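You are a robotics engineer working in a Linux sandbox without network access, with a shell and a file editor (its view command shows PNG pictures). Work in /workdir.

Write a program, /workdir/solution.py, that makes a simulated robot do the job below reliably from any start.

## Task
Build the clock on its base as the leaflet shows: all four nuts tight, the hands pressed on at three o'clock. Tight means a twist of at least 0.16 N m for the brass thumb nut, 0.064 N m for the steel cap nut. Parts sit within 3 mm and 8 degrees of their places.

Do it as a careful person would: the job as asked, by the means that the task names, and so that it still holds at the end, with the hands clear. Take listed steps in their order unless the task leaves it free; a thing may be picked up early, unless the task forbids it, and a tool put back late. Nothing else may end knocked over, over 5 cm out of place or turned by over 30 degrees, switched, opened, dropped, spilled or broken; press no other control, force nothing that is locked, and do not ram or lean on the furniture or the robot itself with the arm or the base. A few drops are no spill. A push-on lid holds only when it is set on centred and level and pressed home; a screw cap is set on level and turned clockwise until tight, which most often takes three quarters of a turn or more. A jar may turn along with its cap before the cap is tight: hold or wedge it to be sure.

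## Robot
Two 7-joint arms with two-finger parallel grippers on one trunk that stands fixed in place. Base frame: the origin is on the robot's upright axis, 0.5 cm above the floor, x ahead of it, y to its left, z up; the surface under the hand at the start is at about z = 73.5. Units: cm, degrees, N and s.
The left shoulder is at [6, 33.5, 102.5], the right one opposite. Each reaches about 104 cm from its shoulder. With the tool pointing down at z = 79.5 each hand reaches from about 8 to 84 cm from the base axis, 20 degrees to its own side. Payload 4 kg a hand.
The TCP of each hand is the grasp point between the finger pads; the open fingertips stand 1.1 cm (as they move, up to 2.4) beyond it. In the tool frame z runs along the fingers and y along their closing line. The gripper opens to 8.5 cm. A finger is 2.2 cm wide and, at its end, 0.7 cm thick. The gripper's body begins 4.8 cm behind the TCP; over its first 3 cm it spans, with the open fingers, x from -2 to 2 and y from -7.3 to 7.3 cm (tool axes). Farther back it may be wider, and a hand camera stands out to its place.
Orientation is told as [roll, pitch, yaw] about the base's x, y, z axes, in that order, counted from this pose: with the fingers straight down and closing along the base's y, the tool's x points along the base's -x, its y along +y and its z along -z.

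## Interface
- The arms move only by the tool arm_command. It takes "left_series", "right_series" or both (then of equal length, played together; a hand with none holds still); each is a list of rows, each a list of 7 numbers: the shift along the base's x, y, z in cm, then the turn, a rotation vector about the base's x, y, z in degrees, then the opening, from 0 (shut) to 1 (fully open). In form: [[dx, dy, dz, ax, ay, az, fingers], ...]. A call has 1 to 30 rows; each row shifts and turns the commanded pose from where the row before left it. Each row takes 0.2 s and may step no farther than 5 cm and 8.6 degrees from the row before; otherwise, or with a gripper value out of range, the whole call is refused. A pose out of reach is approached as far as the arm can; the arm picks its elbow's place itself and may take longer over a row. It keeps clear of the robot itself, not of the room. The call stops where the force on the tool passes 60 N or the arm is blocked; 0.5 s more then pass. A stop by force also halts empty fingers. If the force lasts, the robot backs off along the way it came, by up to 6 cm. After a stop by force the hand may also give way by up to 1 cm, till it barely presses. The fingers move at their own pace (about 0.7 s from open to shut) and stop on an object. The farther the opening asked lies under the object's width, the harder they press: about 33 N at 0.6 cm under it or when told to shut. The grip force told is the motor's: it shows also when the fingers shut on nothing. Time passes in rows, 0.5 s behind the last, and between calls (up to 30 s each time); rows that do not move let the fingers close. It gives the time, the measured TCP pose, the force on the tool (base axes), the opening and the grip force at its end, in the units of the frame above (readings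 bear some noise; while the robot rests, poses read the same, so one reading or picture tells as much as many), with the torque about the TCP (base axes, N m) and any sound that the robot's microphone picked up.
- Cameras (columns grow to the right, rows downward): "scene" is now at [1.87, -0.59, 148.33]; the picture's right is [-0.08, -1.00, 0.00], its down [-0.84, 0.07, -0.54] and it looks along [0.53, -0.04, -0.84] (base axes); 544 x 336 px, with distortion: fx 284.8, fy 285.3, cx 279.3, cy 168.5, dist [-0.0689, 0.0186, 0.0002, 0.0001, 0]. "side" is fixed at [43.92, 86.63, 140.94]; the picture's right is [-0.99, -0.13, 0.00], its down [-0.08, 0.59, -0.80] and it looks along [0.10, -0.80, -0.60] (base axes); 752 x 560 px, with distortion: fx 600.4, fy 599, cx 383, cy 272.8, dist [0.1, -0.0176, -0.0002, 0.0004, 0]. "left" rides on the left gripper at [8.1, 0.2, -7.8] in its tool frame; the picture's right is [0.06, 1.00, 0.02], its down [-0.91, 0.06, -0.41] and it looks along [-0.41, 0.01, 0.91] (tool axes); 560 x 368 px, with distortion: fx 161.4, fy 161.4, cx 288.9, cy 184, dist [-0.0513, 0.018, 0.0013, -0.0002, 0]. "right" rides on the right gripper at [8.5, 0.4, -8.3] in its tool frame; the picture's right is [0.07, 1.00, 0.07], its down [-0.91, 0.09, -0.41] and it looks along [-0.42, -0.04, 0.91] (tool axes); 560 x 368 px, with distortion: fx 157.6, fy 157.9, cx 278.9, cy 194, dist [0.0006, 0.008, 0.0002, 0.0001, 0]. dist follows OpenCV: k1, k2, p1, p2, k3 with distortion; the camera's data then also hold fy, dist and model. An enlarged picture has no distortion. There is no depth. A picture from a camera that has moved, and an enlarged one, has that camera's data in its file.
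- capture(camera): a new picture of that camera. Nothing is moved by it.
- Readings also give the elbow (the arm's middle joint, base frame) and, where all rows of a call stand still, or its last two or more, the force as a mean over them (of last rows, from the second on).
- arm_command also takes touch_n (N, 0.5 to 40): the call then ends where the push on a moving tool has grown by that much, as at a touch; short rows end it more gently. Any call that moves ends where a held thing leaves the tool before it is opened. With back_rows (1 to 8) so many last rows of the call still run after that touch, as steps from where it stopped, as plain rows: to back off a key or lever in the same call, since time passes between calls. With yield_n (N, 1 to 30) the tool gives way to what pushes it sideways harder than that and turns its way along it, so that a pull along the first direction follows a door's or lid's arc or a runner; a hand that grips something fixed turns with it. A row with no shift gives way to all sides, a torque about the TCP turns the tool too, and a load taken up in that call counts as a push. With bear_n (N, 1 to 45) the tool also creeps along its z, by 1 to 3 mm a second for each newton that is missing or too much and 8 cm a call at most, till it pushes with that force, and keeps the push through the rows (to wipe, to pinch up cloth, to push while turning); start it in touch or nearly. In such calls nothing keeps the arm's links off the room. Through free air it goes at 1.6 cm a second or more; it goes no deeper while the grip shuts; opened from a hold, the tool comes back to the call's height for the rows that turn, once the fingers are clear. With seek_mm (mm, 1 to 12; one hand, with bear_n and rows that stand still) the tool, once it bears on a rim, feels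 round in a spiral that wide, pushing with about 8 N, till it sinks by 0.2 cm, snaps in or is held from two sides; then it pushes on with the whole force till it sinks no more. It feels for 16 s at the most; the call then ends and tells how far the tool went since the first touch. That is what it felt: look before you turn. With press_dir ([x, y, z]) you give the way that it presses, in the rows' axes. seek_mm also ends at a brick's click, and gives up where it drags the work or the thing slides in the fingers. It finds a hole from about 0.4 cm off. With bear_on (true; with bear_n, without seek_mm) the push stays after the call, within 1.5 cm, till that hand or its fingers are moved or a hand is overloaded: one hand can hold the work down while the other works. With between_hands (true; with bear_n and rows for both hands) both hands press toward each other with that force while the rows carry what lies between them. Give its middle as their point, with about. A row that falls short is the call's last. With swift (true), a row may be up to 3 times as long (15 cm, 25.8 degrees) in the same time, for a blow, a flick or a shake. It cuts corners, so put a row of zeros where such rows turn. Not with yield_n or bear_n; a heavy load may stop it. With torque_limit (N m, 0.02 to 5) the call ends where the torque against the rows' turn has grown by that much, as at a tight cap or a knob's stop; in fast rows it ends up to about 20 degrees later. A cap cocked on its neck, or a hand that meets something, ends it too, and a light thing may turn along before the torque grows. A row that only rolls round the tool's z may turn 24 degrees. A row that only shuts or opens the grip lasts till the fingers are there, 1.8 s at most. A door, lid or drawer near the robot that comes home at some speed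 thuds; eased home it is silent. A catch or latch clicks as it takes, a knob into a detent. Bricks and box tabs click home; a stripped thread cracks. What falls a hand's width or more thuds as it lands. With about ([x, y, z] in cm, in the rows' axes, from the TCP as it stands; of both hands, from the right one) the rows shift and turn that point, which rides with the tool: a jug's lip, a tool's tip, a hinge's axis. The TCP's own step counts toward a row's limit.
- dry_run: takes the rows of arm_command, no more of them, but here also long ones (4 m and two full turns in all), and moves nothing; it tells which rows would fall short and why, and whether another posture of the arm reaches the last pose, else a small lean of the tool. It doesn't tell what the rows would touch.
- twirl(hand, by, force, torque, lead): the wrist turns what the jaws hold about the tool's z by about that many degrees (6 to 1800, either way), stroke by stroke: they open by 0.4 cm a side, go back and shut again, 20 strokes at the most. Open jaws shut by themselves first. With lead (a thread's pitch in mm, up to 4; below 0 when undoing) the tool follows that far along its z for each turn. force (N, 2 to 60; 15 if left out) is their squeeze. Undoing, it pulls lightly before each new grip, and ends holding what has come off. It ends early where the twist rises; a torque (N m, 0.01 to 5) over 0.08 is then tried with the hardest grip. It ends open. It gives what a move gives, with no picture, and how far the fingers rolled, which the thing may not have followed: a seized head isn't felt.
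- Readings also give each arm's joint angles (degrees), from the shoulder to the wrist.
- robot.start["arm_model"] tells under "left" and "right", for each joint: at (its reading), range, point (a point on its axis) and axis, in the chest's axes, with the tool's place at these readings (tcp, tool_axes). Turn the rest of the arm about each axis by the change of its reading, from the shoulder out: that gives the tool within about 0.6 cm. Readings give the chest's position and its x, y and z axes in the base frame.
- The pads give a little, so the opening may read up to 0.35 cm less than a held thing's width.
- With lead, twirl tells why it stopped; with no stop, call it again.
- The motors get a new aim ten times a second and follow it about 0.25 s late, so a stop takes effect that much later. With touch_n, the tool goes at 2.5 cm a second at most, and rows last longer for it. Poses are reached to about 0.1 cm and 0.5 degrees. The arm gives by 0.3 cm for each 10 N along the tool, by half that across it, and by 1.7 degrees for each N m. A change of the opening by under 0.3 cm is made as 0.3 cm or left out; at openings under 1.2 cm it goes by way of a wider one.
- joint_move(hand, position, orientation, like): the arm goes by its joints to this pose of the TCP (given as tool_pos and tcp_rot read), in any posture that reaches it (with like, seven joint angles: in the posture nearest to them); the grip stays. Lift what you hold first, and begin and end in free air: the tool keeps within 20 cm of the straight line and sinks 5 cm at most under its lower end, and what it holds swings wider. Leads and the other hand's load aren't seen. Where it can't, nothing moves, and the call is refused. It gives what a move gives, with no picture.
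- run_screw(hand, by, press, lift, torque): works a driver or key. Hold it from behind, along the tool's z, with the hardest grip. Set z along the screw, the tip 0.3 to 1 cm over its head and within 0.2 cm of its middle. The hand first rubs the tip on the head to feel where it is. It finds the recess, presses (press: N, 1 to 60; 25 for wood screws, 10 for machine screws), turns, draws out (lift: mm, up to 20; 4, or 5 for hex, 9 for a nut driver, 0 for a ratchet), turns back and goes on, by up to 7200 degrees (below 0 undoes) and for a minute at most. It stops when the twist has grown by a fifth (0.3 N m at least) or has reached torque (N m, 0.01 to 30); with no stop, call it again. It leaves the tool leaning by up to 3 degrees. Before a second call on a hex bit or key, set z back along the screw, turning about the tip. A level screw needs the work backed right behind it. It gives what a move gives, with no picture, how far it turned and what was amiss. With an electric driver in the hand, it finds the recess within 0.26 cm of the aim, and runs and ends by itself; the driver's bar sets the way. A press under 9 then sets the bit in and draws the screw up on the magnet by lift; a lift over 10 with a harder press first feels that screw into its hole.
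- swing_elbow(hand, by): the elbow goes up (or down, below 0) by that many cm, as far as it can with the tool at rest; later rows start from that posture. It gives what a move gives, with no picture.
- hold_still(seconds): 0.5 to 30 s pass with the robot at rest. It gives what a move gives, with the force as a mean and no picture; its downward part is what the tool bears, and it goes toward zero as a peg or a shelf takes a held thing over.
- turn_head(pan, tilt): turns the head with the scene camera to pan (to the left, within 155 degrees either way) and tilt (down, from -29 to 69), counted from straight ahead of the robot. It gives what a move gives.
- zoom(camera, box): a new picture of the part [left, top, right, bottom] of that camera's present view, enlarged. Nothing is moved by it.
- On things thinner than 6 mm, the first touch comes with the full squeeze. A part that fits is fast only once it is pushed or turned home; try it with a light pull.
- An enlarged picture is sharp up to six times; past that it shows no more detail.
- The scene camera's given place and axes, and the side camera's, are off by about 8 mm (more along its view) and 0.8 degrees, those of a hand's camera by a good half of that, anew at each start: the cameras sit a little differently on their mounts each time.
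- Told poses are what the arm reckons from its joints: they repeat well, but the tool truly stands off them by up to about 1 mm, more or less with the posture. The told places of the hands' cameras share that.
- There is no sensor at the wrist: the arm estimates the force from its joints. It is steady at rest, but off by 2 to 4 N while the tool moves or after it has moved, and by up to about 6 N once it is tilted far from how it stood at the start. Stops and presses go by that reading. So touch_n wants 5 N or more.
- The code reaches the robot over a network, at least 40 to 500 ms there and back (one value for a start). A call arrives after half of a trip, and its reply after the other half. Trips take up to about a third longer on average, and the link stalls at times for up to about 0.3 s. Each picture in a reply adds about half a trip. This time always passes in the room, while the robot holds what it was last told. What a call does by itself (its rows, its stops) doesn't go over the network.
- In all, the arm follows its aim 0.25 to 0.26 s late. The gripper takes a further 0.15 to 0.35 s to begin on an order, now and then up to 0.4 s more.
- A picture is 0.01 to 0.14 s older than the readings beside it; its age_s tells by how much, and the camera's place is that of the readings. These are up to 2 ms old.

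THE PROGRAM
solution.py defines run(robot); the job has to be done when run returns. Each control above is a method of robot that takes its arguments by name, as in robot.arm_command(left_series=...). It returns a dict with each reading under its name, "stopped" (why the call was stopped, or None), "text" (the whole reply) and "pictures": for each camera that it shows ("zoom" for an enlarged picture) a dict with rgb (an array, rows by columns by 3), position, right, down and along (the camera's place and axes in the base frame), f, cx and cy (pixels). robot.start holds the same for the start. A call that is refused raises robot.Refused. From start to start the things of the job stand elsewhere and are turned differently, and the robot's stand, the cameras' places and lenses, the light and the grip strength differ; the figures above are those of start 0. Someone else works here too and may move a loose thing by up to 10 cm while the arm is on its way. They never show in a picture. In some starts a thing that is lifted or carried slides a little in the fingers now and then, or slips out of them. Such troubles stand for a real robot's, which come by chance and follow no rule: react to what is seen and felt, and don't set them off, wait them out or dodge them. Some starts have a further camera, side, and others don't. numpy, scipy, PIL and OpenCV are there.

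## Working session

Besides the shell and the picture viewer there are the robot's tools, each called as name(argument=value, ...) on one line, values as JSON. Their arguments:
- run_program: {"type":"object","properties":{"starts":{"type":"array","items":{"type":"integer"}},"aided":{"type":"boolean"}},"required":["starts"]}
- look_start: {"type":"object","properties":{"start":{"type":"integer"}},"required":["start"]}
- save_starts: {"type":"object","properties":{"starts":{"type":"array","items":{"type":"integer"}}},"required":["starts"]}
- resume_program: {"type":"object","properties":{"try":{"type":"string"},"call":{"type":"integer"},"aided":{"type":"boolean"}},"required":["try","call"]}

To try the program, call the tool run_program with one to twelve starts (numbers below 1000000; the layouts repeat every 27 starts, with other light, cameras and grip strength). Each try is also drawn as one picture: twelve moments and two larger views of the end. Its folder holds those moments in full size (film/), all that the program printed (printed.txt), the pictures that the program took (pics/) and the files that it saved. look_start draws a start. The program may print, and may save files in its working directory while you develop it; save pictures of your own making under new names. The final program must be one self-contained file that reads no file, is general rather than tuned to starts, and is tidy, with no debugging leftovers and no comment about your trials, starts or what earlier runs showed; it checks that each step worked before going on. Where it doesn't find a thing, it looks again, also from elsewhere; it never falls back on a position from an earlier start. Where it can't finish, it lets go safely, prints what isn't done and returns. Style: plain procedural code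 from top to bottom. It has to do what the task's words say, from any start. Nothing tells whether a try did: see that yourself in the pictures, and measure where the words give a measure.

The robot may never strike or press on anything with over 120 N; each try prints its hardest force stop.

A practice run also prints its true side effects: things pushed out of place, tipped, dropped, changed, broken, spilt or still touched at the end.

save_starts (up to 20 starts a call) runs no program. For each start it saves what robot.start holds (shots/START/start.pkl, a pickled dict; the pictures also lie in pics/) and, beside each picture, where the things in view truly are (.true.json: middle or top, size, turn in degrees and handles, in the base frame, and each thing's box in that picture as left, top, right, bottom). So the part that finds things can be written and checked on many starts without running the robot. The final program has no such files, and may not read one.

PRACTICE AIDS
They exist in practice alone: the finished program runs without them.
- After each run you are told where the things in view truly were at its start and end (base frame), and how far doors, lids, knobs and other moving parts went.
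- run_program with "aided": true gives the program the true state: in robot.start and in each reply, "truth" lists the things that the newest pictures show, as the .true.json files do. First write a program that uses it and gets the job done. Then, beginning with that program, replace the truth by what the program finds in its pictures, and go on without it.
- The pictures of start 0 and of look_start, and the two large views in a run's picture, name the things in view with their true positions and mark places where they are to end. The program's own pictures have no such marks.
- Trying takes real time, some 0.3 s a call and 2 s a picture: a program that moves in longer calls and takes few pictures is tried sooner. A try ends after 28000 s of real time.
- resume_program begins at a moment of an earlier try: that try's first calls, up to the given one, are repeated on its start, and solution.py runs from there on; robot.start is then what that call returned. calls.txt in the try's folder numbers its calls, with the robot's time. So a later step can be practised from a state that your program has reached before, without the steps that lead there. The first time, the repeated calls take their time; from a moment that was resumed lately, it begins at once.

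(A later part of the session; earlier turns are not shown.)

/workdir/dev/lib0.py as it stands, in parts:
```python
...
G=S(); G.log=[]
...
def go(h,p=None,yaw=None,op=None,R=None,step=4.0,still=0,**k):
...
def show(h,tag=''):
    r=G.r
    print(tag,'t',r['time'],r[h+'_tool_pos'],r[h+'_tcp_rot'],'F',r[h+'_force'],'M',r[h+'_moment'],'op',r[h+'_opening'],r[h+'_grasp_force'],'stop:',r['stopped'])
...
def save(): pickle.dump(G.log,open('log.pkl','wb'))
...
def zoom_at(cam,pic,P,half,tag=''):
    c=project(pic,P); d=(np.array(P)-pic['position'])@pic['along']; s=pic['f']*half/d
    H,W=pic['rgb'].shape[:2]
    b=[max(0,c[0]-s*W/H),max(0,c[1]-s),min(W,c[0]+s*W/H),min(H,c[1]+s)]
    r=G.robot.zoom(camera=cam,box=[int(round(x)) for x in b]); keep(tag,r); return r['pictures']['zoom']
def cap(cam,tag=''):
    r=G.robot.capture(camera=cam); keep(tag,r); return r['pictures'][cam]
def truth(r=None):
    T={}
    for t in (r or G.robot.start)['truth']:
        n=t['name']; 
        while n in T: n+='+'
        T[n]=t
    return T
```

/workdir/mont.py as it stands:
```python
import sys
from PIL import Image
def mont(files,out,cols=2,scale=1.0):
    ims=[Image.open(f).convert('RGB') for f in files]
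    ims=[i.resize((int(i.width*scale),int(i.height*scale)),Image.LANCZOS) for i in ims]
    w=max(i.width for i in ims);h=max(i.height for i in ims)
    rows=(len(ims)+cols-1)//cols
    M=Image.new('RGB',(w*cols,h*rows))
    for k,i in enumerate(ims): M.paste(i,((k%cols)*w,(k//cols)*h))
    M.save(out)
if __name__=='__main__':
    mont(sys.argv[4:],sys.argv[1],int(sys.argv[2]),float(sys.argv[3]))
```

```bash
cd /workdir; ls runs runs/003*; cat runs/003*/printed.txt | cut -c1-900 | grep -v "^right_"; cat runs/003*/calls.txt | cut -c1-150 | head -12
```

```text
runs:
001_start0
003_start1

runs/003_start1:
calls.txt
film
film.png
log.pkl
pics
printed.txt
solution.py
1.45701265335083 time: 2.9
left_tool_pos: [63.51, 17.26, 98.69]
left_tcp_rot: [-0.3, -0.2, 15.4]
left_force: [-2.1, -0.8, 0.2]
left_moment: [0.16, -0.35, -0.08]
left_opening: 8.53
left_grasp_force: 0.0
left_joint angles: [41.4, 70.9, 111.0, 56.9, -84.6, 117.3, -175.1]
left_elbow: [36.92, 7.61, 115.71]
left hand out of reach, approached as far as the arm can: row 7 (row 7: joint 6, 7 at its end (1 is at the shoulder); short by 2.4 cm and 2.0 degrees)
left joints allow a turn about the tool's z of: [350.0, 0.0]
chest position: [-0.0, 0.01, 102.47]
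chest axes: [[1.0, 0.0, 0.0], [0.0, 1.0, 0.0], [0.0, 0.0, 1.0]]
head pan, tilt: [6.3, 50.9] [] ['stopped', 'text', 'time', 'left_tool_pos', 'left_tcp_rot', 'left_force', 'left_moment', 'left_opening', 'left_grasp_force', 'left_joint angles', 'left_elbow', 'left hand out of reach, approached as far as the arm can', 'right_tool_pos', 'right_tcp_rot', 'right_force', 'right_moment', 'right_opening', 'right_grasp_force', 'right_joint angles', 'right_elbow', "left joints allow a turn about the tool's z of", 'chest position', 'chest axes', 'head pan, tilt', 'truth', 'pictures'] <class 'dict'>
0.5163800716400146 taken ['stopped', 'text', 'taken', 'truth', 'pictures'] {'position': array([ 55.14,  15.23, 106.92]), 'right': array([-0.2888,  0.9573, -0.0121]), 'down': array([0.8831, 0.2712, 0.383 ]), 'along': array([ 0.3699,  0.0999, -0.9237]), 'f': 180.8, 'cx': 278.8, 'cy': 183.0, 'fy': 180.5, 'dist': array([ 0.0019,  0.0054,  0.0001, -0.0015,  0.    ]), 'model': 'radial', 'age_s': 0.037}
0.6145024299621582 time: 4.3
left_tool_pos: [63.5, 17.28, 98.74]
left_tcp_rot: [-0.3, -0.3, 15.4]
left_force: [-2.1, -0.7, 0.2]
left_mean force: [-2.07, -0.74, 0.19]
left_moment: [0.17, -0.36, -0.09]
left_opening: 8.53
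left_grasp_force: 0.1
left_joint angles: [41.4, 70.9, 111.0, 56.9, -84.5, 117.3, -175.1]
left_elbow: [36.92, 7.61, 115.71]
chest position: [-0.0, 0.01, 102.47]
chest axes: [[1.0, 0.0, 0.0], [0.0, 1.0, 0.0], [0.0, 0.0, 1.0]]
head pan, tilt: [6.3, 50.9] ['stopped', 'text', 'time', 'left_tool_pos', 'left_tcp_rot', 'left_force', 'left_mean force', 'left_moment', 'left_opening', 'left_grasp_force', 'left_joint angles', 'left_elbow', 'right_tool_pos', 'right_tcp_rot', 'right_force', 'right_mean force', 'right_moment', 'right_opening', 'right_grasp_force', 'right_joint angles', 'right_elbow', 'chest position', 'chest axes', 'head pan, tilt', 'truth', 'pictures']
0.17779183387756348 {'stopped': None, 'text': 'left hand would fall short: row 2 (row 2: joint 4 at its end (1 is at the shoulder); short by 40.9 cm and 0.0 degrees; no clear posture reaches the last pose from here)', 'left hand would fall short': 'row 2 (row 2: joint 4 at its end (1 is at the shoulder); short by 40.9 cm and 0.0 degrees; no clear posture reaches the last pose from here)', 'truth': [{'name': 'clock base', 'centre': [67.3, 13.9, 79.7], 'size': [29.0, 17.5, 12.6], 'yaw': -73.0, 'tilt': 0, 'foot_top_z': [73.5, 86.0]}, {'name': 'spring barrel', 'centre': [46.7, 35.1, 74.5], 'size': [7.3, 7.3, 2.0], 'yaw': -20.0, 'tilt': 0, 'foot_top_z': [73.5, 75.5]}, {'name': 'centre wheel', 'centre': [62.4, 53.8, 76.5], 'size': [5.7, 5.7, 4.0], 'yaw': -122.0, 'tilt': 0, 'foot_top_z': [74.5, 78.5]}, {'name': 'copper third wheel', 'centre': [45.1, 13.5, 74.8], 'size': [4.9, 4.9, 2.6], 'yaw': 
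(np.float64(65.3), np.float64(15.9), 98, 17) t 5.3 [63.49, 17.12, 98.74] [0.2, -0.3, 15.0] F [-1.1, -0.9, 0.0] M [0.16, -0.28, -0.13] op 8.53 0.0 stop: None
[41.6, 70.9, 111.0, 56.4, -84.3, 117.3, -175.1] 0.4879798889160156
0.9648785591125488
(np.float64(65.3), np.float64(7.9), 92, 17) t 6.6 [63.49, 16.45, 98.08] [0.1, -0.3, 15.1] F [-2.3, 0.3, 0.2] M [-0.1, -0.41, -0.05] op 8.53 0.1 stop: None
[42.0, 72.0, 112.1, 56.9, -85.8, 117.6, -175.7] 0.5193455219268799
0.7920949459075928
(np.float64(65.3), np.float64(21.9), 92, 17) t 8.5 [65.27, 21.96, 92.01] [-0.1, -0.1, 16.7] F [0.0, 0.3, -0.1] M [-0.08, -0.09, -0.04] op 8.53 0.0 stop: None
[39.4, 70.1, 95.4, 62.7, -74.5, 103.4, -170.6] 0.8284056186676025
0.8053624629974365
(np.float64(67.3), np.float64(19.9), 92, 107) t 10.4 [65.31, 21.73, 91.92] [-0.5, -0.1, 22.1] F [-1.6, 0.1, 0.3] M [-0.1, -0.24, -0.08] op 8.53 0.0 stop: None
[37.8, 78.6, 112.2, 62.8, -90.1, 114.8, -175.0] 0.8758063316345215
0.9368252754211426
(np.float64(67.3), np.float64(7.9), 92, 107) t 11.8 [65.32, 21.72, 91.92] [0.0, -0.2, 22.1] F [-2.1, 0.9, 0.7] M [-0.13, -0.4, -0.04] op 8.53 0.1 stop: None
[37.9, 78.6, 112.3, 62.5, -89.9, 114.7, -175.2] 0.5372695922851562
0.8211913108825684
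(np.float64(67.3), np.float64(13.9), 94, 180) t 13.1 [65.32, 21.72, 91.93] [0.0, -0.2, 22.1] F [-2.2, 0.8, 0.7] M [-0.1, -0.41, -0.03] op 8.53 0.0 stop: None
[37.9, 78.6, 112.4, 62.5, -89.9, 114.7, -175.2] 0.5511624813079834
0.7984585762023926
1 2.9 s arm_command
2 3.0 s capture
3 4.3 s hold_still
4 4.4 s dry_run
5 5.3 s arm_command
6 5.4 s capture
7 5.7 s zoom
8 6.6 s arm_command
9 6.7 s capture
10 7.0 s zoom
11 8.5 s arm_command
12 8.6 s capture
```

View /workdir/runs/003_start1/film.png

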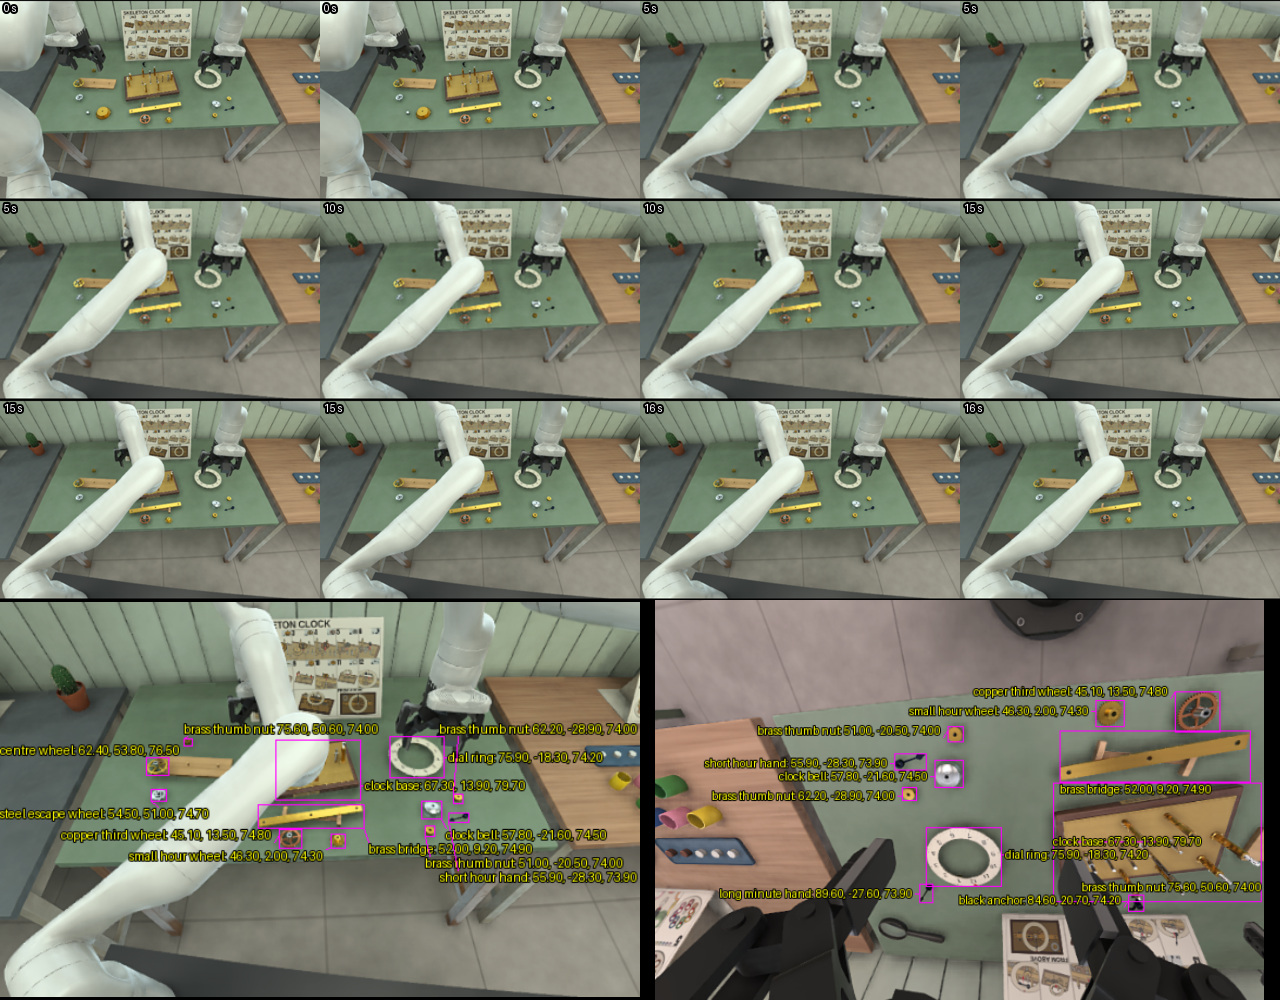

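```bash
cd /workdir; cat > dev/kin_test.py <<'E'
import pickle, numpy as np, json
from scipy.spatial.transform import Rotation as Rot
np.set_printoptions(precision=2,suppress=True,linewidth=150)
def fk(m,q):
    R=np.eye(3);t=np.zeros(3);pts=[];axs=[]
    for i in range(7):
        a=np.array(m['axis'][i]);p=np.array(m['point'][i])
        pts.append(R@p+t);axs.append(R@a)
        Ri=Rot.from_rotvec(a/np.linalg.norm(a)*np.radians(q[i]-m['at'][i])).as_matrix()
        t=t+R@(p-Ri@p);R=R@Ri
    return R@np.array(m['tcp'])+t, R@np.array(m['tool_axes']).T, np.array(pts),np.array(axs)
for i in range(14):
    s=pickle.load(open(f'shots/{i}/start.pkl','rb'))
    print(i,s['left_joint angles'],s['right_joint angles'],s['chest position'],s['left_tcp_rot'],s['right_tcp_rot'])
for i in (0,5):
  s=pickle.load(open(f'shots/{i}/start.pkl','rb'))
  for h in ('left','right'):
    p,R,pts,axs=fk(s['arm_model'][h],np.zeros(7))
    print(h,p,R.T.ravel()); print(np.hstack([pts,axs]))
R0=np.diag([-1.,1,-1])
for i in range(14):
    s=pickle.load(open(f'shots/{i}/start.pkl','rb'))
    o=[]
    for h in ('left','right'):
        R=Rot.from_euler('xyz',s[h+'_tcp_rot'],degrees=True).as_matrix()@R0;c=s['pictures'][h]
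        o+=[R.T@(c['position']-s[h+'_tool_pos']),R.T@c['along']]
    print(*o,s['pictures']['scene']['position'])
E
python3 dev/kin_test.py
```

```text
0 [-1.3, 33.7, -39.8, 78.0, 21.5, 75.9, 141.1] [-34.2, 37.1, -74.0, 92.2, 36.3, 78.6, 135.8] [0.01, -0.01, 102.47] [0.0, 0.0, 0.1] [0.1, -0.1, 0.0]
1 [59.1, 22.6, 81.4, 91.4, -22.4, 85.2, -156.5] [-1.2, 32.6, -40.0, 75.3, 20.7, 79.3, 141.8] [-0.0, 0.01, 102.47] [0.1, -0.1, 0.0] [-0.1, 0.0, -0.2]
2 [22.7, 23.8, -16.9, 74.0, 6.6, 83.4, 140.8] [27.1, 29.9, 65.2, 93.7, -27.9, 74.7, -137.1] [-0.0, -0.01, 102.49] [0.0, 0.2, 0.2] [0.0, 0.0, 0.0]
3 [-0.4, 19.6, -37.4, 86.0, 12.0, 78.4, 142.1] [-34.6, 28.8, -70.9, 81.0, 27.1, 88.8, 145.6] [-0.01, 0.0, 102.47] [0.0, 0.0, 0.0] [0.0, -0.1, 0.0]
4 [16.1, 11.7, 37.7, 91.8, -7.3, 78.8, -157.4] [40.3, 16.1, -3.4, 77.8, 1.0, 86.2, 136.3] [-0.0, 0.02, 102.48] [0.0, -0.2, -0.2] [0.0, 0.0, -0.1]
5 [-0.8, 18.3, -36.5, 85.4, 11.0, 79.9, 143.8] [-37.0, 32.8, -76.8, 85.0, 32.0, 87.1, 140.8] [0.01, 0.0, 102.49] [0.0, 0.0, 0.0] [0.0, -0.1, 0.0]
6 [34.1, 25.9, 66.8, 89.0, -24.1, 80.9, -145.5] [3.8, 34.4, -35.1, 75.5, 19.5, 76.0, 141.1] [0.01, 0.01, 102.48] [0.0, -0.1, -0.1] [0.1, -0.1, -0.1]
7 [-46.5, 35.5, -76.5, 85.6, 34.5, 85.7, 150.0] [-9.4, 33.8, -47.0, 83.2, 25.0, 73.9, 140.3] [0.0, 0.01, 102.49] [-0.1, -0.1, 0.0] [0.0, 0.1, 0.0]
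8 [-34.0, 34.6, -80.2, 78.7, 34.1, 93.9, 138.4] [11.3, 21.0, -28.4, 74.4, 9.8, 86.9, 141.3] [-0.01, 0.0, 102.48] [0.0, 0.0, 0.1] [0.0, 0.0, -0.1]
9 [31.0, 27.1, 54.7, 87.0, -22.4, 77.4, -154.4] [4.3, 22.2, -37.0, 80.4, 13.3, 81.8, 138.8] [0.02, 0.01, 102.48] [0.1, -0.1, 0.0] [0.0, 0.0, -0.1]
10 [2.1, 34.1, -37.1, 75.5, 20.3, 77.0, 141.1] [27.0, 36.7, 64.2, 77.4, -32.6, 85.5, -145.1] [0.01, -0.01, 102.49] [0.0, 0.0, 0.0] [-0.1, 0.0, 0.1]
11 [17.8, 21.9, -20.2, 78.5, 7.5, 81.0, 142.2] [-44.3, 29.8, -79.4, 85.6, 29.3, 88.6, 145.6] [-0.01, -0.0, 102.48] [0.0, 0.0, 0.0] [0.0, -0.1, 0.0]
12 [-6.3, 29.0, -40.7, 77.1, 18.7, 80.6, 146.2] [-7.2, 17.6, -42.2, 87.2, 11.8, 79.8, 144.2] [-0.01, -0.02, 102.5] [0.0, 0.0, 0.0] [0.0, 0.1, -0.1]
13 [-18.4, 8.8, -40.9, 90.1, 5.7, 83.4, 157.2] [9.2, 19.1, -27.8, 76.9, 8.8, 86.1, 143.7] [0.0, -0.01, 102.48] [0.0, 0.1, 0.0] [0.1, 0.0, 0.0]
left [  6.01  32.87 104.45] [-1. -0.  0.  0. -1. -0.  0.  0.  1.]
[[  6.    33.   -12.84   0.     0.    -1.  ]
 [  6.    33.54   0.     0.     1.     0.  ]
 [  6.    34.17  21.04   0.     0.     1.  ]
 [  6.01  33.54  42.08  -0.     1.    -0.  ]
 [  6.01  32.9   62.91   0.     0.     1.  ]
 [  6.01  32.88  73.5   -0.     1.    -0.  ]
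 [  6.01  32.87  90.25   0.     0.     1.  ]]
right [  6.   -32.88 104.46] [-1. -0.  0.  0. -1. -0.  0. -0.  1.]
[[  6.   -33.   -12.84   0.     0.     1.  ]
 [  6.   -33.53   0.    -0.     1.     0.  ]
 [  6.   -34.18  21.04  -0.     0.    -1.  ]
 [  6.   -33.54  42.07  -0.     1.     0.  ]
 [  6.   -32.91  62.92  -0.     0.    -1.  ]
 [  6.01 -32.89  73.51  -0.     1.     0.  ]
 [  6.   -32.88  90.25  -0.     0.    -1.  ]]
left [  6.01  32.86 104.45] [-1.  0.  0. -0. -1. -0.  0. -0.  1.]
[[  6.    33.   -12.84   0.     0.    -1.  ]
 [  6.    33.54  -0.     0.     1.     0.  ]
 [  6.    34.18  21.04  -0.    -0.     1.  ]
 [  6.    33.54  42.08   0.     1.     0.  ]
 [  6.01  32.89  62.92  -0.    -0.     1.  ]
 [  6.01  32.88  73.5    0.     1.     0.  ]
 [  6.01  32.86  90.24   0.    -0.     1.  ]]
right [  5.99 -32.87 104.47] [-1.  0. -0. -0. -1. -0. -0. -0.  1.]
[[  6.   -33.   -12.84   0.     0.     1.  ]
 [  6.   -33.54   0.    -0.     1.     0.  ]
 [  6.   -34.18  21.04   0.     0.    -1.  ]
 [  6.   -33.54  42.08  -0.     1.     0.  ]
 [  6.   -32.91  62.92   0.     0.    -1.  ]
 [  6.   -32.89  73.52   0.     1.     0.  ]
 [  6.   -32.87  90.27   0.     0.    -1.  ]]
[ 8.08  0.22 -7.81] [-0.41  0.01  0.91] [ 8.52  0.24 -8.28] [-0.42 -0.04  0.91] [  1.87  -0.59 148.33]
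[ 8.56  0.24 -8.23] [-0.38  0.    0.93] [ 7.99 -0.12 -7.63] [-0.45 -0.06  0.89] [  2.63   0.9  149.26]
[ 7.73  0.24 -8.13] [-0.37  0.03  0.93] [ 7.56 -0.63 -7.79] [-0.39  0.05  0.92] [  3.    -0.5  149.74]
[ 8.11  0.46 -8.17] [-0.35  0.    0.94] [ 8.41 -0.28 -7.97] [-0.44  0.06  0.89] [  2.84  -0.59 149.52]
[ 8.24  0.54 -8.28] [-0.39  0.01  0.92] [ 7.47  0.24 -7.58] [-0.45 -0.05  0.89] [  2.61   1.49 149.35]
[ 7.84 -0.17 -8.14] [-0.38 -0.01  0.92] [ 7.81 -0.57 -8.06] [-0.44 -0.04  0.9 ] [  2.85  -0.43 149.52]
[ 8.46  0.37 -8.18] [-0.5  -0.03  0.87] [ 8.37 -0.22 -7.82] [-0.5  -0.02  0.87] [  2.55   3.09 149.88]
[ 7.84  0.19 -8.08] [-0.39  0.01  0.92] [ 7.93  0.04 -7.57] [-0.42  0.04  0.91] [  2.82   1.45 149.62]
[ 8.29 -0.51 -7.88] [-0.39  0.06  0.92] [ 7.85 -0.24 -8.06] [-0.47  0.07  0.88] [  2.72  -0.59 149.35]
[ 7.72 -0.22 -7.86] [-0.43 -0.01  0.9 ] [ 8.05  0.16 -8.08] [-0.36 -0.05  0.93] [  2.26   2.39 149.18]
[ 7.53  0.2  -8.14] [-0.5  -0.07  0.86] [ 8.59 -0.11 -8.26] [-0.42  0.07  0.9 ] [  2.8   -0.44 149.46]
[ 8.07 -0.2  -8.2 ] [-0.38 -0.01  0.93] [ 7.73  0.39 -7.99] [-0.5  -0.06  0.86] [  2.57  -1.2  149.23]
[ 8.21 -0.4  -8.26] [-0.4   0.04  0.92] [ 8.01  0.06 -8.06] [-0.41 -0.01  0.91] [  2.65   1.2  149.34]
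[ 8.33 -0.2  -7.85] [-0.42  0.04  0.9 ] [ 7.89 -0.16 -7.84] [-0.5  -0.06  0.86] [  2.65   0.3  149.22]
```

```bash
cd /workdir
cat >> dev/lib0.py <<'E'
def tool_R(psi,th):
    p,t=np.radians([psi,th])
    x=np.array([np.cos(t)*np.cos(p),np.cos(t)*np.sin(p),np.sin(t)]); z=np.array([np.sin(t)*np.cos(p),np.sin(t)*np.sin(p),-np.cos(t)])
    return np.column_stack([x,np.cross(z,x),z])
def fk(h,q):
    m=G.model[h];R=np.eye(3);t=np.array(G.chest);pts=[];axs=[]
    for i in range(7):
        a=np.array(m['axis'][i]);p=np.array(m['point'][i])
        pts.append(R@p+t);axs.append(R@a)
        Ri=cv2.Rodrigues(a/np.linalg.norm(a)*np.radians(q[i]-m['at'][i]))[0]
        t=t+R@(p-Ri@p);R=R@Ri
    return R@np.array(m['tcp'])+t, R@np.array(m['tool_axes']).T, np.array(pts),np.array(axs)
def ik(h,p,R):
    from scipy.optimize import least_squares
    rng=np.array(G.model[h]['range']); sg=1 if h=='left' else -1
    w=np.array(p)-31*R[:,2]; az=np.degrees(np.arctan2(w[1]-33.5*sg,w[0]-6))
    psi=np.degrees(np.arctan2(R[0,1],-R[1,1]))
    q0=np.array([-sg*az,55,0,70,0,40,np.clip(-sg*((psi-az+180)%360-180),-170,170)])
    def f(q):
        a,B,_,_=fk(h,q)
        return np.r_[a-p,30*cv2.Rodrigues(B@R.T)[0].ravel(),0.001*q[2],0.0007*q[4]]
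    s=least_squares(f,q0,bounds=(rng[:,0]+1,rng[:,1]-1))
    return s.x,np.linalg.norm(s.fun[:6])
def jmove(h,p,psi,th):
    R=tool_R(psi,th); q,e=ik(h,p,R)
    G.r=G.robot.joint_move(hand=h,position=[float(x) for x in p],orientation=[float(x) for x in Rot.from_matrix(R@R0.T).as_euler('xyz',degrees=True)],like=[float(x) for x in q])
    print('jmove',q.round(0),round(e,2),G.r[h+'_joint angles'])
def mv(h,p,psi,th,**k):
    r=go(h,p,R=tool_R(psi,th)@R0.T,**k)
    ex=[l for l in r['text'].split('\n') if not l.startswith(('left_','right_','time','chest','head'))]
    if ex: print(ex)
    return r
_init=init
def init(robot):
    _init(robot)
    if 'arm_model' in robot.start: G.model=robot.start['arm_model']
    G.chest=robot.start['chest position']
E
cat > dev/e2.py <<'E'
def run(robot):
    init(robot); T=truth()
    b=np.array(T['clock base']['centre'])
    jmove('right',[50,-25,104],20,0); show('right')
    jmove('left',[50,35,104],0,0); show('left')
    h='right'
    def shot(tag,pts,half):
        p=cap(h,tag)
        for k,P in enumerate(pts): zoom_at(h,p,P,half,f'{tag}z{k}')
    pts=[b+[0,-8,1],b+[0,0,2],b+[0,8,1]]
    for k,(dx,dy,z,psi,th) in enumerate([(0,0,95,30,0),(0,0,95,120,0),(0,0,95,170,0),(0,0,95,30,0),(0,0,95,-60,0),(0,0,95,-110,0),(0,0,95,0,0),(-3,0,95,0,38),(-3,-7,92,0,38),(-3,7,92,0,38),(0,0,93,70,38),(-12,0,90,0,60)]):
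        mv(h,[b[0]+dx,b[1]+dy,z],psi,th,still=1); show(h,f'{np.round([b[0]+dx,b[1]+dy,z,psi,th],2)}'); print(G.r[h+'_joint angles'])
        shot(f'base{k}',pts,4.5)
    mv(h,[45,-5,105],90,90,still=1); show(h)
    for op in (8.5,5,2.3,1.1,0):
        go(h,op=op,still=4); show(h)
        p=cap('scene',f'grip{op}'); zoom_at('scene',p,np.array([45,-12,105]),10,f'gripz{op}'); cap(h,f'fing{op}')
        p=cap('side'); zoom_at('side',p,np.array([45,-12,105]),10,f'grips{op}')
    mv(h,[45,-5,100],0,0,op=1.1,still=4); show(h)
    for psi in (0,90):
      for op in (1.1,8.5):
        mv(h,[45,-5,100],psi,0,op=op,still=4)
        if psi==0 and op==1.1: mv('left',[45,25,100],-90,70,still=2)
        p=cap('left',f'other{psi}_{op}'); zoom_at('left',p,np.array([45,-5,110]),15,f'otherz{psi}_{op}')
    save()
E
cat dev/lib0.py dev/e2.py > solution.py
```

```text
(no output)
```

run_program(starts=[0], aided=true)

```text
start 0: the program ran to its end; ended at 133 s after 107 calls; force stops 0; side effects: none; picture: runs/004_start0/film.png
truly, at the start (base frame, cm): clock base middle [52.3, -4.9, 79.8], turned 92.0 degrees; spring barrel middle [47.5, 21.1, 74.5], turned -146.0 degrees; centre wheel middle [62.6, 44.2, 75.5], turned 162.0 degrees; copper third wheel middle [74.1, 34.2, 74.9], turned 156.0 degrees; steel escape wheel middle [40.1, 20.3, 74.7], turned 160.0 degrees; black anchor middle [35.0, 13.1, 74.3], turned 121.0 degrees; brass bridge middle [37.7, -13.6, 75.0], turned 102.0 degrees; clock bell middle [44.5, 42.0, 74.6], turned -99.0 degrees; small hour wheel middle [28.2, -22.8, 74.3], turned -80.0 degrees; dial ring middle [61.9, -35.7, 74.3], turned -105.0 degrees; brass thumb nut middle [44.5, -23.4, 74.1], turned -113.0 degrees; brass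 thumb nut middle [51.8, -28.8, 74.1], turned -22.0 degrees; brass thumb nut middle [43.0, -38.5, 74.1], turned -46.0 degrees; short hour hand middle [66.0, -51.1, 74.0], turned -35.0 degrees; long minute hand middle [33.9, -40.2, 74.0], turned 64.0 degrees; steel cap nut middle [42.8, 29.6, 74.2], turned 51.0 degrees
truly, at the end (base frame, cm): clock base middle [52.3, -4.9, 79.8], turned 92.0 degrees; spring barrel middle [47.5, 21.1, 74.5], turned -146.0 degrees; centre wheel middle [62.6, 44.2, 75.5], turned 162.0 degrees; copper third wheel middle [74.1, 34.2, 74.9], turned 156.0 degrees; steel escape wheel middle [40.1, 20.3, 74.7], turned 160.0 degrees; black anchor middle [35.0, 13.1, 74.3], turned 121.0 degrees; brass bridge middle [37.7, -13.6, 75.0], turned 102.0 degrees; clock bell middle [44.5, 42.0, 74.6], turned -99.0 degrees; small hour wheel middle [28.2, -22.8, 74.3], turned -80.0 degrees; dial ring middle [61.9, -35.7, 74.3], turned -105.0 degrees; brass thumb nut middle [44.5, -23.4, 74.1], turned -113.0 degrees; brass thumb nut middle [51.8, -28.8, 74.1], turned -22.0 degrees; brass thumb nut middle [43.0, -38.5, 74.1], turned -46.0 degrees; short hour hand middle [66.0, -51.1, 74.0], turned -35.0 degrees; long minute hand middle [33.9, -40.2, 74.0], turned 64.0 degrees; steel cap nut middle [42.8, 29.6, 74.2], turned 51.0 degrees
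.92, 92.03] [-0.2, 37.8, 180.0] F [0.0, -1.0, -0.2] M [0.09, 0.14, 0.21] op 8.51 0.2 stop: None
[56.1, 19.8, 19.5, 125.8, 73.4, 17.0, -107.6]
["right joints allow a turn about the tool's z of: [150.0, -290.0]"]
[49.3  2.1 92.   0.  38. ] t 66.4 [49.33, 2.01, 91.95] [0.2, 38.3, -180.0] F [-0.8, -1.3, 0.9] M [0.14, -0.05, 0.16] op 8.51 0.2 stop: None
[61.5, 29.8, 8.7, 106.7, 55.2, 32.5, -99.7]
["right joints allow a turn about the tool's z of: [280.0, -190.0]"]
[52.3 -4.9 93.  70.  38. ] t 72.9 [52.23, -4.82, 93.05] [-0.1, 37.8, -110.1] F [0.1, 0.0, -0.9] M [0.08, 0.06, 0.04] op 8.51 0.0 stop: None
[-29.8, 57.6, -81.7, 107.0, 60.8, 36.3, -0.9]
["right joints allow a turn about the tool's z of: [180.0, -20.0]"]
[40.3 -4.9 90.   0.  60. ] t 80.0 [40.31, -4.91, 90.05] [-0.1, 60.1, -180.0] F [1.1, 0.7, -1.2] M [0.1, -0.07, -0.01] op 8.51 0.2 stop: None
[97.8, 38.8, 31.2, 137.0, -76.4, -39.7, 3.8]
['right hand out of reach, approached as far as the arm can: row 2 (row 2: joint 4 at its end (1 is at the shoulder); short by 1.0 cm and 6.0 degrees)', "right joints allow a turn about the tool's z of: [180.0, -180.0]"]
 t 83.8 [40.79, -4.91, 91.56] [-4.5, 62.5, -174.9] F [-1.4, -0.6, -0.1] M [0.15, -0.11, -0.02] op 8.51 0.1 stop: None
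 t 85.6 [40.79, -4.9, 91.55] [-4.5, 62.5, -174.9] F [-1.3, -0.6, -0.1] M [0.16, -0.1, -0.01] op 8.51 0.1 stop: None
 t 91.0 [40.79, -4.9, 91.55] [-4.5, 62.5, -174.9] F [-1.3, -0.6, -0.2] M [0.16, -0.12, -0.02] op 5.04 0.0 stop: None
 t 96.6 [40.79, -4.9, 91.55] [-4.5, 62.5, -174.9] F [-1.1, -0.6, -0.2] M [0.14, -0.11, 0.0] op 2.32 0.1 stop: None
 t 101.8 [40.79, -4.9, 91.55] [-4.5, 62.5, -174.9] F [-1.3, -0.7, -0.2] M [0.16, -0.13, 0.01] op 1.12 0.0 stop: None
 t 107.0 [40.79, -4.9, 91.55] [-4.5, 62.5, -174.9] F [-1.2, -0.6, -0.1] M [0.15, -0.1, 0.0] op 0.0 24.4 stop: None
["right joints allow a turn about the tool's z of: [310.0, -80.0]"]
 t 114.7 [45.01, -4.99, 100.11] [-0.1, 0.4, -179.9] F [0.2, -1.1, -0.7] M [0.15, 0.19, 0.04] op 1.09 0.0 stop: None
["right joints allow a turn about the tool's z of: [310.0, -80.0]"]
["left joints allow a turn about the tool's z of: [150.0, -330.0]"]
["right joints allow a turn about the tool's z of: [310.0, -80.0]"]
['right hand out of reach, approached as far as the arm can: row 12 (row 12: joint 6, 7 at its end (1 is at the shoulder); short by 0.0 cm and 3.0 degrees)', "right joints allow a turn about the tool's z of: [360.0, 0.0]"]
["right joints allow a turn about the tool's z of: [360.0, 0.0]"]
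```

```bash
cd /workdir; head -32 runs/004*/printed.txt; cat > dev/lg.py <<'E'
import pickle,sys,glob,numpy as np
from PIL import Image, ImageDraw
def load(n): return pickle.load(open(glob.glob(f'/workdir/runs/{int(n):03d}_*/log.pkl')[0],'rb'))
def sheet(ims,out,cols=3,scale=1,labels=None):
    ims=[Image.fromarray(i) for i in ims]
    if scale!=1: ims=[i.resize((int(i.width*scale),int(i.height*scale)),Image.LANCZOS) for i in ims]
    w=max(i.width for i in ims);h=max(i.height for i in ims)
    M=Image.new('RGB',(w*min(cols,len(ims)),h*((len(ims)+cols-1)//cols)))
    for k,i in enumerate(ims):
        if labels: ImageDraw.Draw(i).text((3,3),str(labels[k]),fill=(255,255,0))
        M.paste(i,((k%cols)*w,(k//cols)*h))
    M.save(out)
if __name__=='__main__':
    import re
    L=[e for e in load(sys.argv[1]) if re.fullmatch(sys.argv[2],e['tag'])]
    sheet([e['pic']['rgb'] for e in L],'/tmp/a.png',int(sys.argv[3]) if len(sys.argv)>3 else 3,float(sys.argv[4]) if len(sys.argv)>4 else 1,[e['tag'] for e in L])
E
python3 dev/lg.py 4 'base(0|0z.|7|7z1|11|11z.)|otherz0.*'
```

```text
jmove [-11.  23. -32.  83.  12.  78.  -1.] 0.0 [-10.9, 22.9, -31.6, 82.5, 12.0, 78.2, -1.1]
 t 7.9 [50.02, -24.96, 104.0] [0.0, -0.2, -160.0] F [-2.3, -1.3, -1.6] M [0.13, -0.39, -0.06] op 8.51 0.0 stop: None
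jmove [-21.  21. -26.  84.   9.  77.  -6.] 0.0 [-18.6, 20.6, -22.7, 84.1, 7.9, 77.1, -4.5]
 t 16.4 [50.02, 35.02, 103.99] [0.1, -0.1, 179.8] F [-0.9, -0.5, -1.6] M [0.01, -0.23, -0.01] op 8.51 0.1 stop: None
["right joints allow a turn about the tool's z of: [210.0, -220.0]"]
[52.3 -4.9 95.  30.   0. ] t 18.7 [52.24, -4.85, 95.01] [-0.1, 0.0, -150.0] F [-1.9, -0.6, 0.4] M [-0.06, -0.29, 0.02] op 8.51 0.1 stop: None
[15.1, 39.3, -30.2, 73.3, 19.4, 72.4, -15.4]
["right joints allow a turn about the tool's z of: [300.0, -130.0]"]
[ 52.3  -4.9  95.  120.    0. ] t 24.3 [52.28, -4.93, 94.98] [0.3, 0.2, -60.2] F [-0.9, -1.5, 0.7] M [0.11, 0.06, -0.06] op 8.51 0.1 stop: None
[5.3, 45.5, -52.5, 73.3, 35.4, 77.2, 63.5]
["right joints allow a turn about the tool's z of: [350.0, -80.0]"]
[ 52.3  -4.9  95.  170.    0. ] t 29.4 [52.34, -4.97, 94.97] [-0.2, -0.1, -9.6] F [-1.7, -0.9, -1.1] M [0.07, -0.17, 0.15] op 8.51 0.0 stop: None
[2.3, 50.3, -63.4, 72.6, 44.1, 82.2, 108.5]
["right joints allow a turn about the tool's z of: [210.0, -220.0]"]
[52.3 -4.9 95.  30.   0. ] t 36.4 [52.26, -4.91, 95.07] [0.0, 0.1, -150.2] F [-1.6, -0.4, -0.5] M [0.02, -0.23, -0.04] op 8.51 0.0 stop: None
[14.7, 39.3, -30.9, 73.4, 19.9, 72.4, -15.9]
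["right joints allow a turn about the tool's z of: [120.0, -310.0]"]
[ 52.3  -4.9  95.  -60.    0. ] t 42.1 [52.25, -4.84, 94.88] [0.0, 0.1, 119.8] F [-0.5, -1.8, -0.7] M [0.28, -0.1, -0.05] op 8.51 0.1 stop: None
[26.4, 36.3, -8.7, 73.9, 5.6, 70.2, -95.6]
["right joints allow a turn about the tool's z of: [70.0, -360.0]"]
[  52.3   -4.9   95.  -110.     0. ] t 46.8 [52.38, -4.91, 94.98] [0.0, 0.0, 70.3] F [-1.1, 0.1, 1.0] M [-0.14, -0.19, 0.11] op 8.51 0.1 stop: None
[33.4, 35.8, 4.1, 74.1, -2.6, 70.2, -138.8]
["right joints allow a turn about the tool's z of: [180.0, -250.0]"]
[52.3 -4.9 95.   0.   0. ] t 53.0 [52.27, -4.97, 94.99] [0.2, 0.1, 180.0] F [-0.5, 0.9, -1.3] M [-0.15, -0.07, -0.01] op 8.51 0.0 stop: None
[18.3, 38.0, -23.7, 73.6, 15.4, 71.5, -42.5]
["right joints allow a turn about the tool's z of: [170.0, -280.0]"]
[49.3 -4.9 95.   0.  38. ] t 57.6 [49.29, -4.93, 95.01] [-0.1, 37.8, -180.0] F [-1.5, 0.0, 1.2] M [0.0, -0.06, 0.03] op 8.51 0.1 stop: None
[54.0, 20.8, 6.7, 114.6, 56.7, 30.1, -94.9]
["right joints allow a turn about the tool's z of: [210.0, -290.0]"]
[ 49.3 -11.9  92.    0.   38. ] t 61.4 [49.3, -11.92, 92.03] [-0.2, 37.8, 180.0] F [0.0, -1.0, -0.2] M [0.09, 0.14, 0.21] op 8.51 0.2 stop: None
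[56.1, 19.8, 19.5, 125.8, 73.4, 17.0, -107.6]
["right joints allow a turn about the tool's z of: [150.0, -290.0]"]
```

View /tmp/a.png

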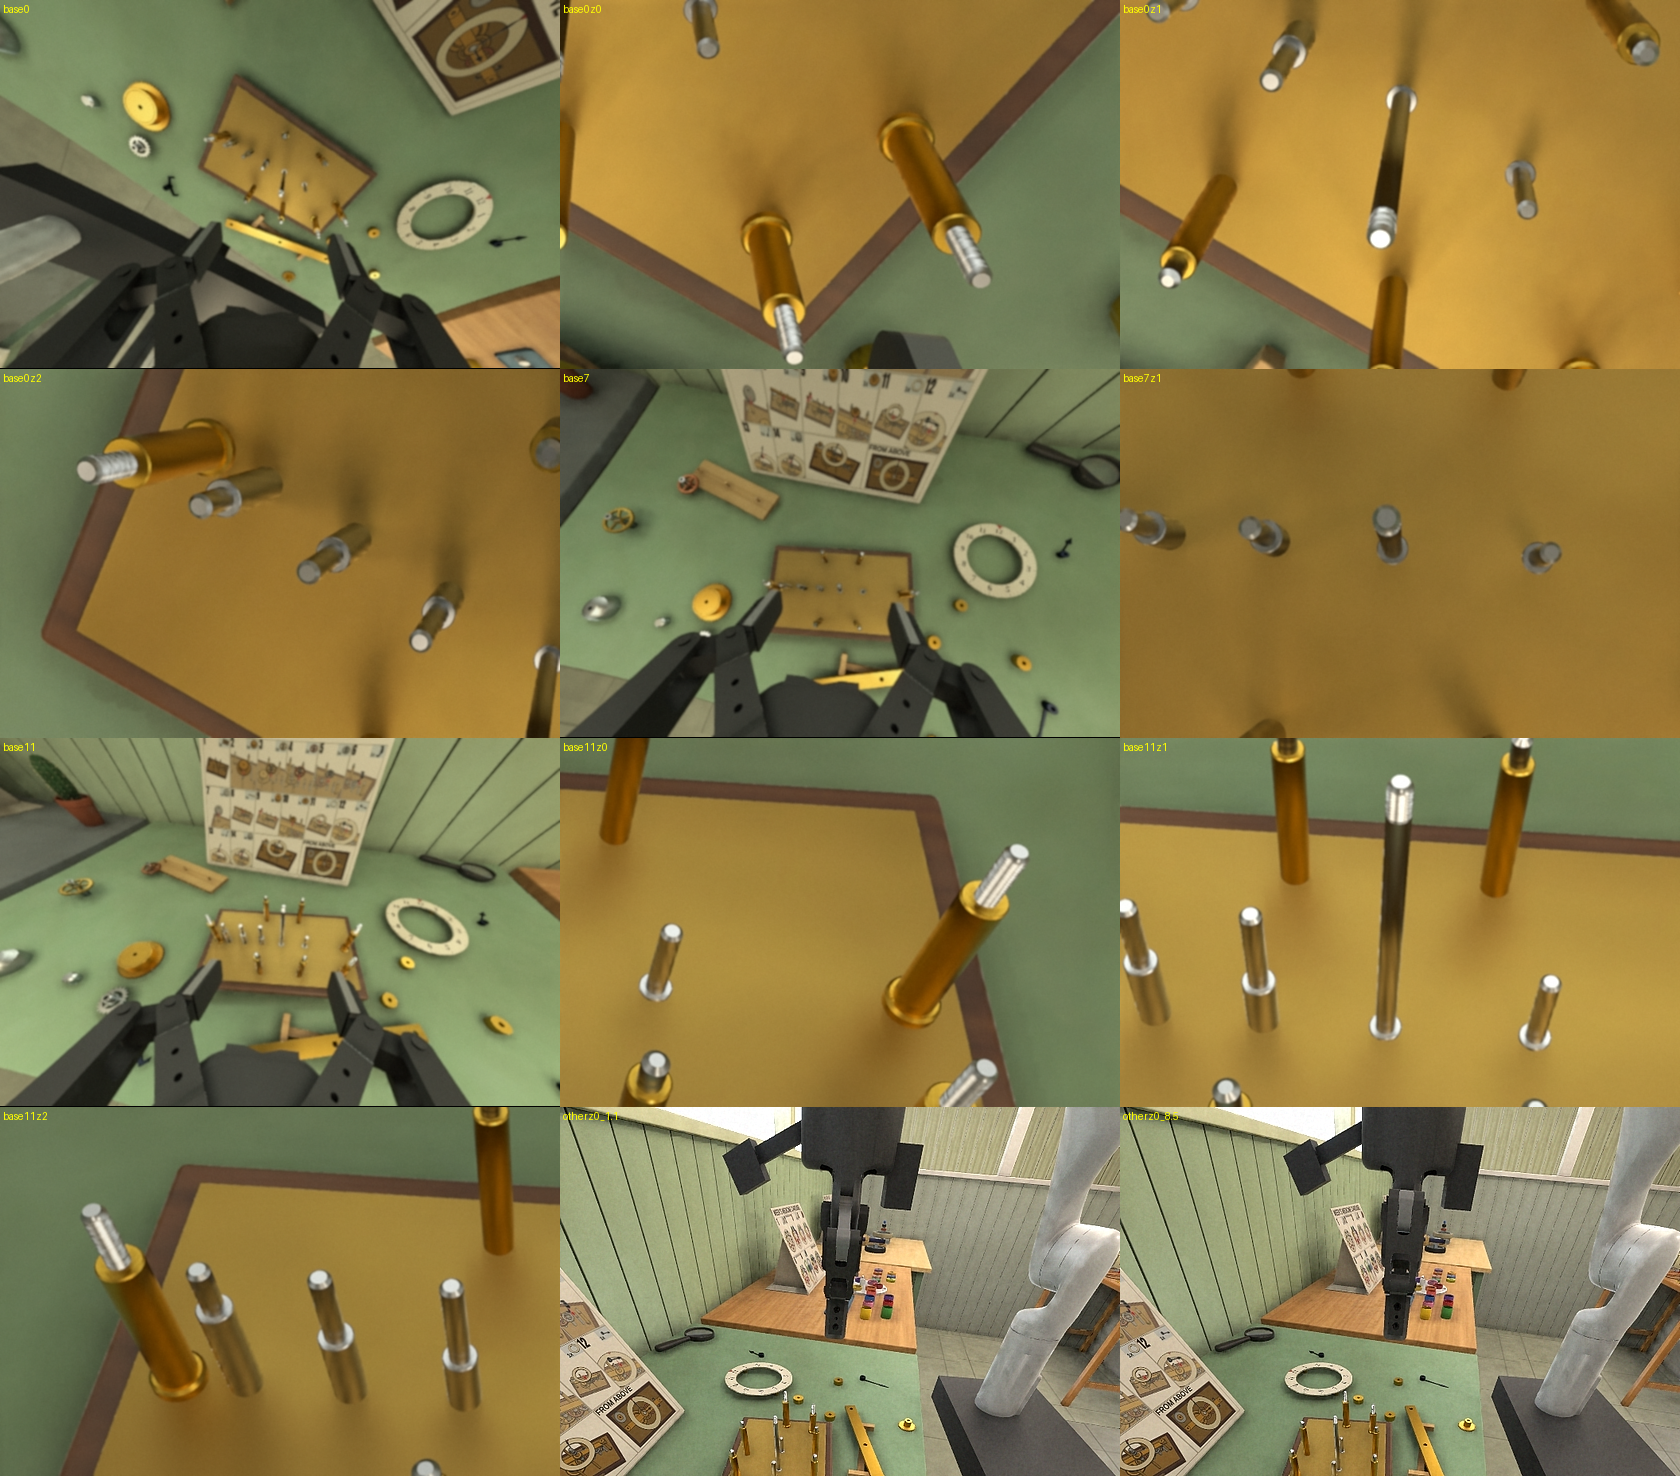

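```bash
cd /workdir; cat > dev/tri0.py <<'E'
import json,numpy as np
np.set_printoptions(precision=2,suppress=True)
A=json.load(open('runs/001_start0/pics/006_zoom.json'));B=json.load(open('runs/001_start0/pics/008_zoom.json'))
def ray(c,u,v):
    d=np.array(c['along'])+np.array(c['right'])*(u-c['cx'])/c['f']+np.array(c['down'])*(v-c['cy'])/c['f']; return np.array(c['position']),d/np.linalg.norm(d)
pts=dict(A=((835,123),(1126,872)),esc=((906,134),(1133,845)),third=((952,130),(1138,805)),cen=((1002,81),(1145,675)),B=((1167,95),(1158,610)),bell=((1160,163),(1252,648)),
d1=((949,57),(1019,771)),d2=((1038,49),(1035,698)),d3=((963,184),(1259,785)),d4=((1059,176),(1264,712)),c1=((823,106),(959,1007)),c2=((829,270),(1287,1026)),c3=((1194,235),(1298,717)),c4=((1160,77),(1014,706)))
a=np.radians(92);R=np.array([[np.cos(a),np.sin(a),0],[-np.sin(a),np.cos(a),0],[0,0,1]])
for k,(p,q) in pts.items():
    M=0;b=0
    for o,d in (ray(A,p[0]-752,p[1]),ray(B,q[0]-752,q[1]-561)):
        P=np.eye(3)-np.outer(d,d);M=M+P;b=b+P@o
    print(k,R@(np.linalg.solve(M,b)-[52.3,-4.9,73.5]))
E
python3 dev/tri0.py
```

```text
A [13.4   0.09  9.43]
esc [8.66 0.1  7.46]
third [5.4  0.11 7.44]
cen [ 1.77  0.1  12.36]
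B [-9.86  0.09  9.18]
bell [-8.59  5.01  7.95]
d1 [ 5.08 -5.49  8.78]
d2 [-1.4  -5.44  8.8 ]
d3 [5.07 5.68 8.7 ]
d4 [-1.45  5.75  8.62]
c1 [15.01 -7.16  2.47]
c2 [14.96  7.54  2.46]
c3 [-11.16   7.66   2.26]
c4 [-11.52  -7.65   1.71]
```

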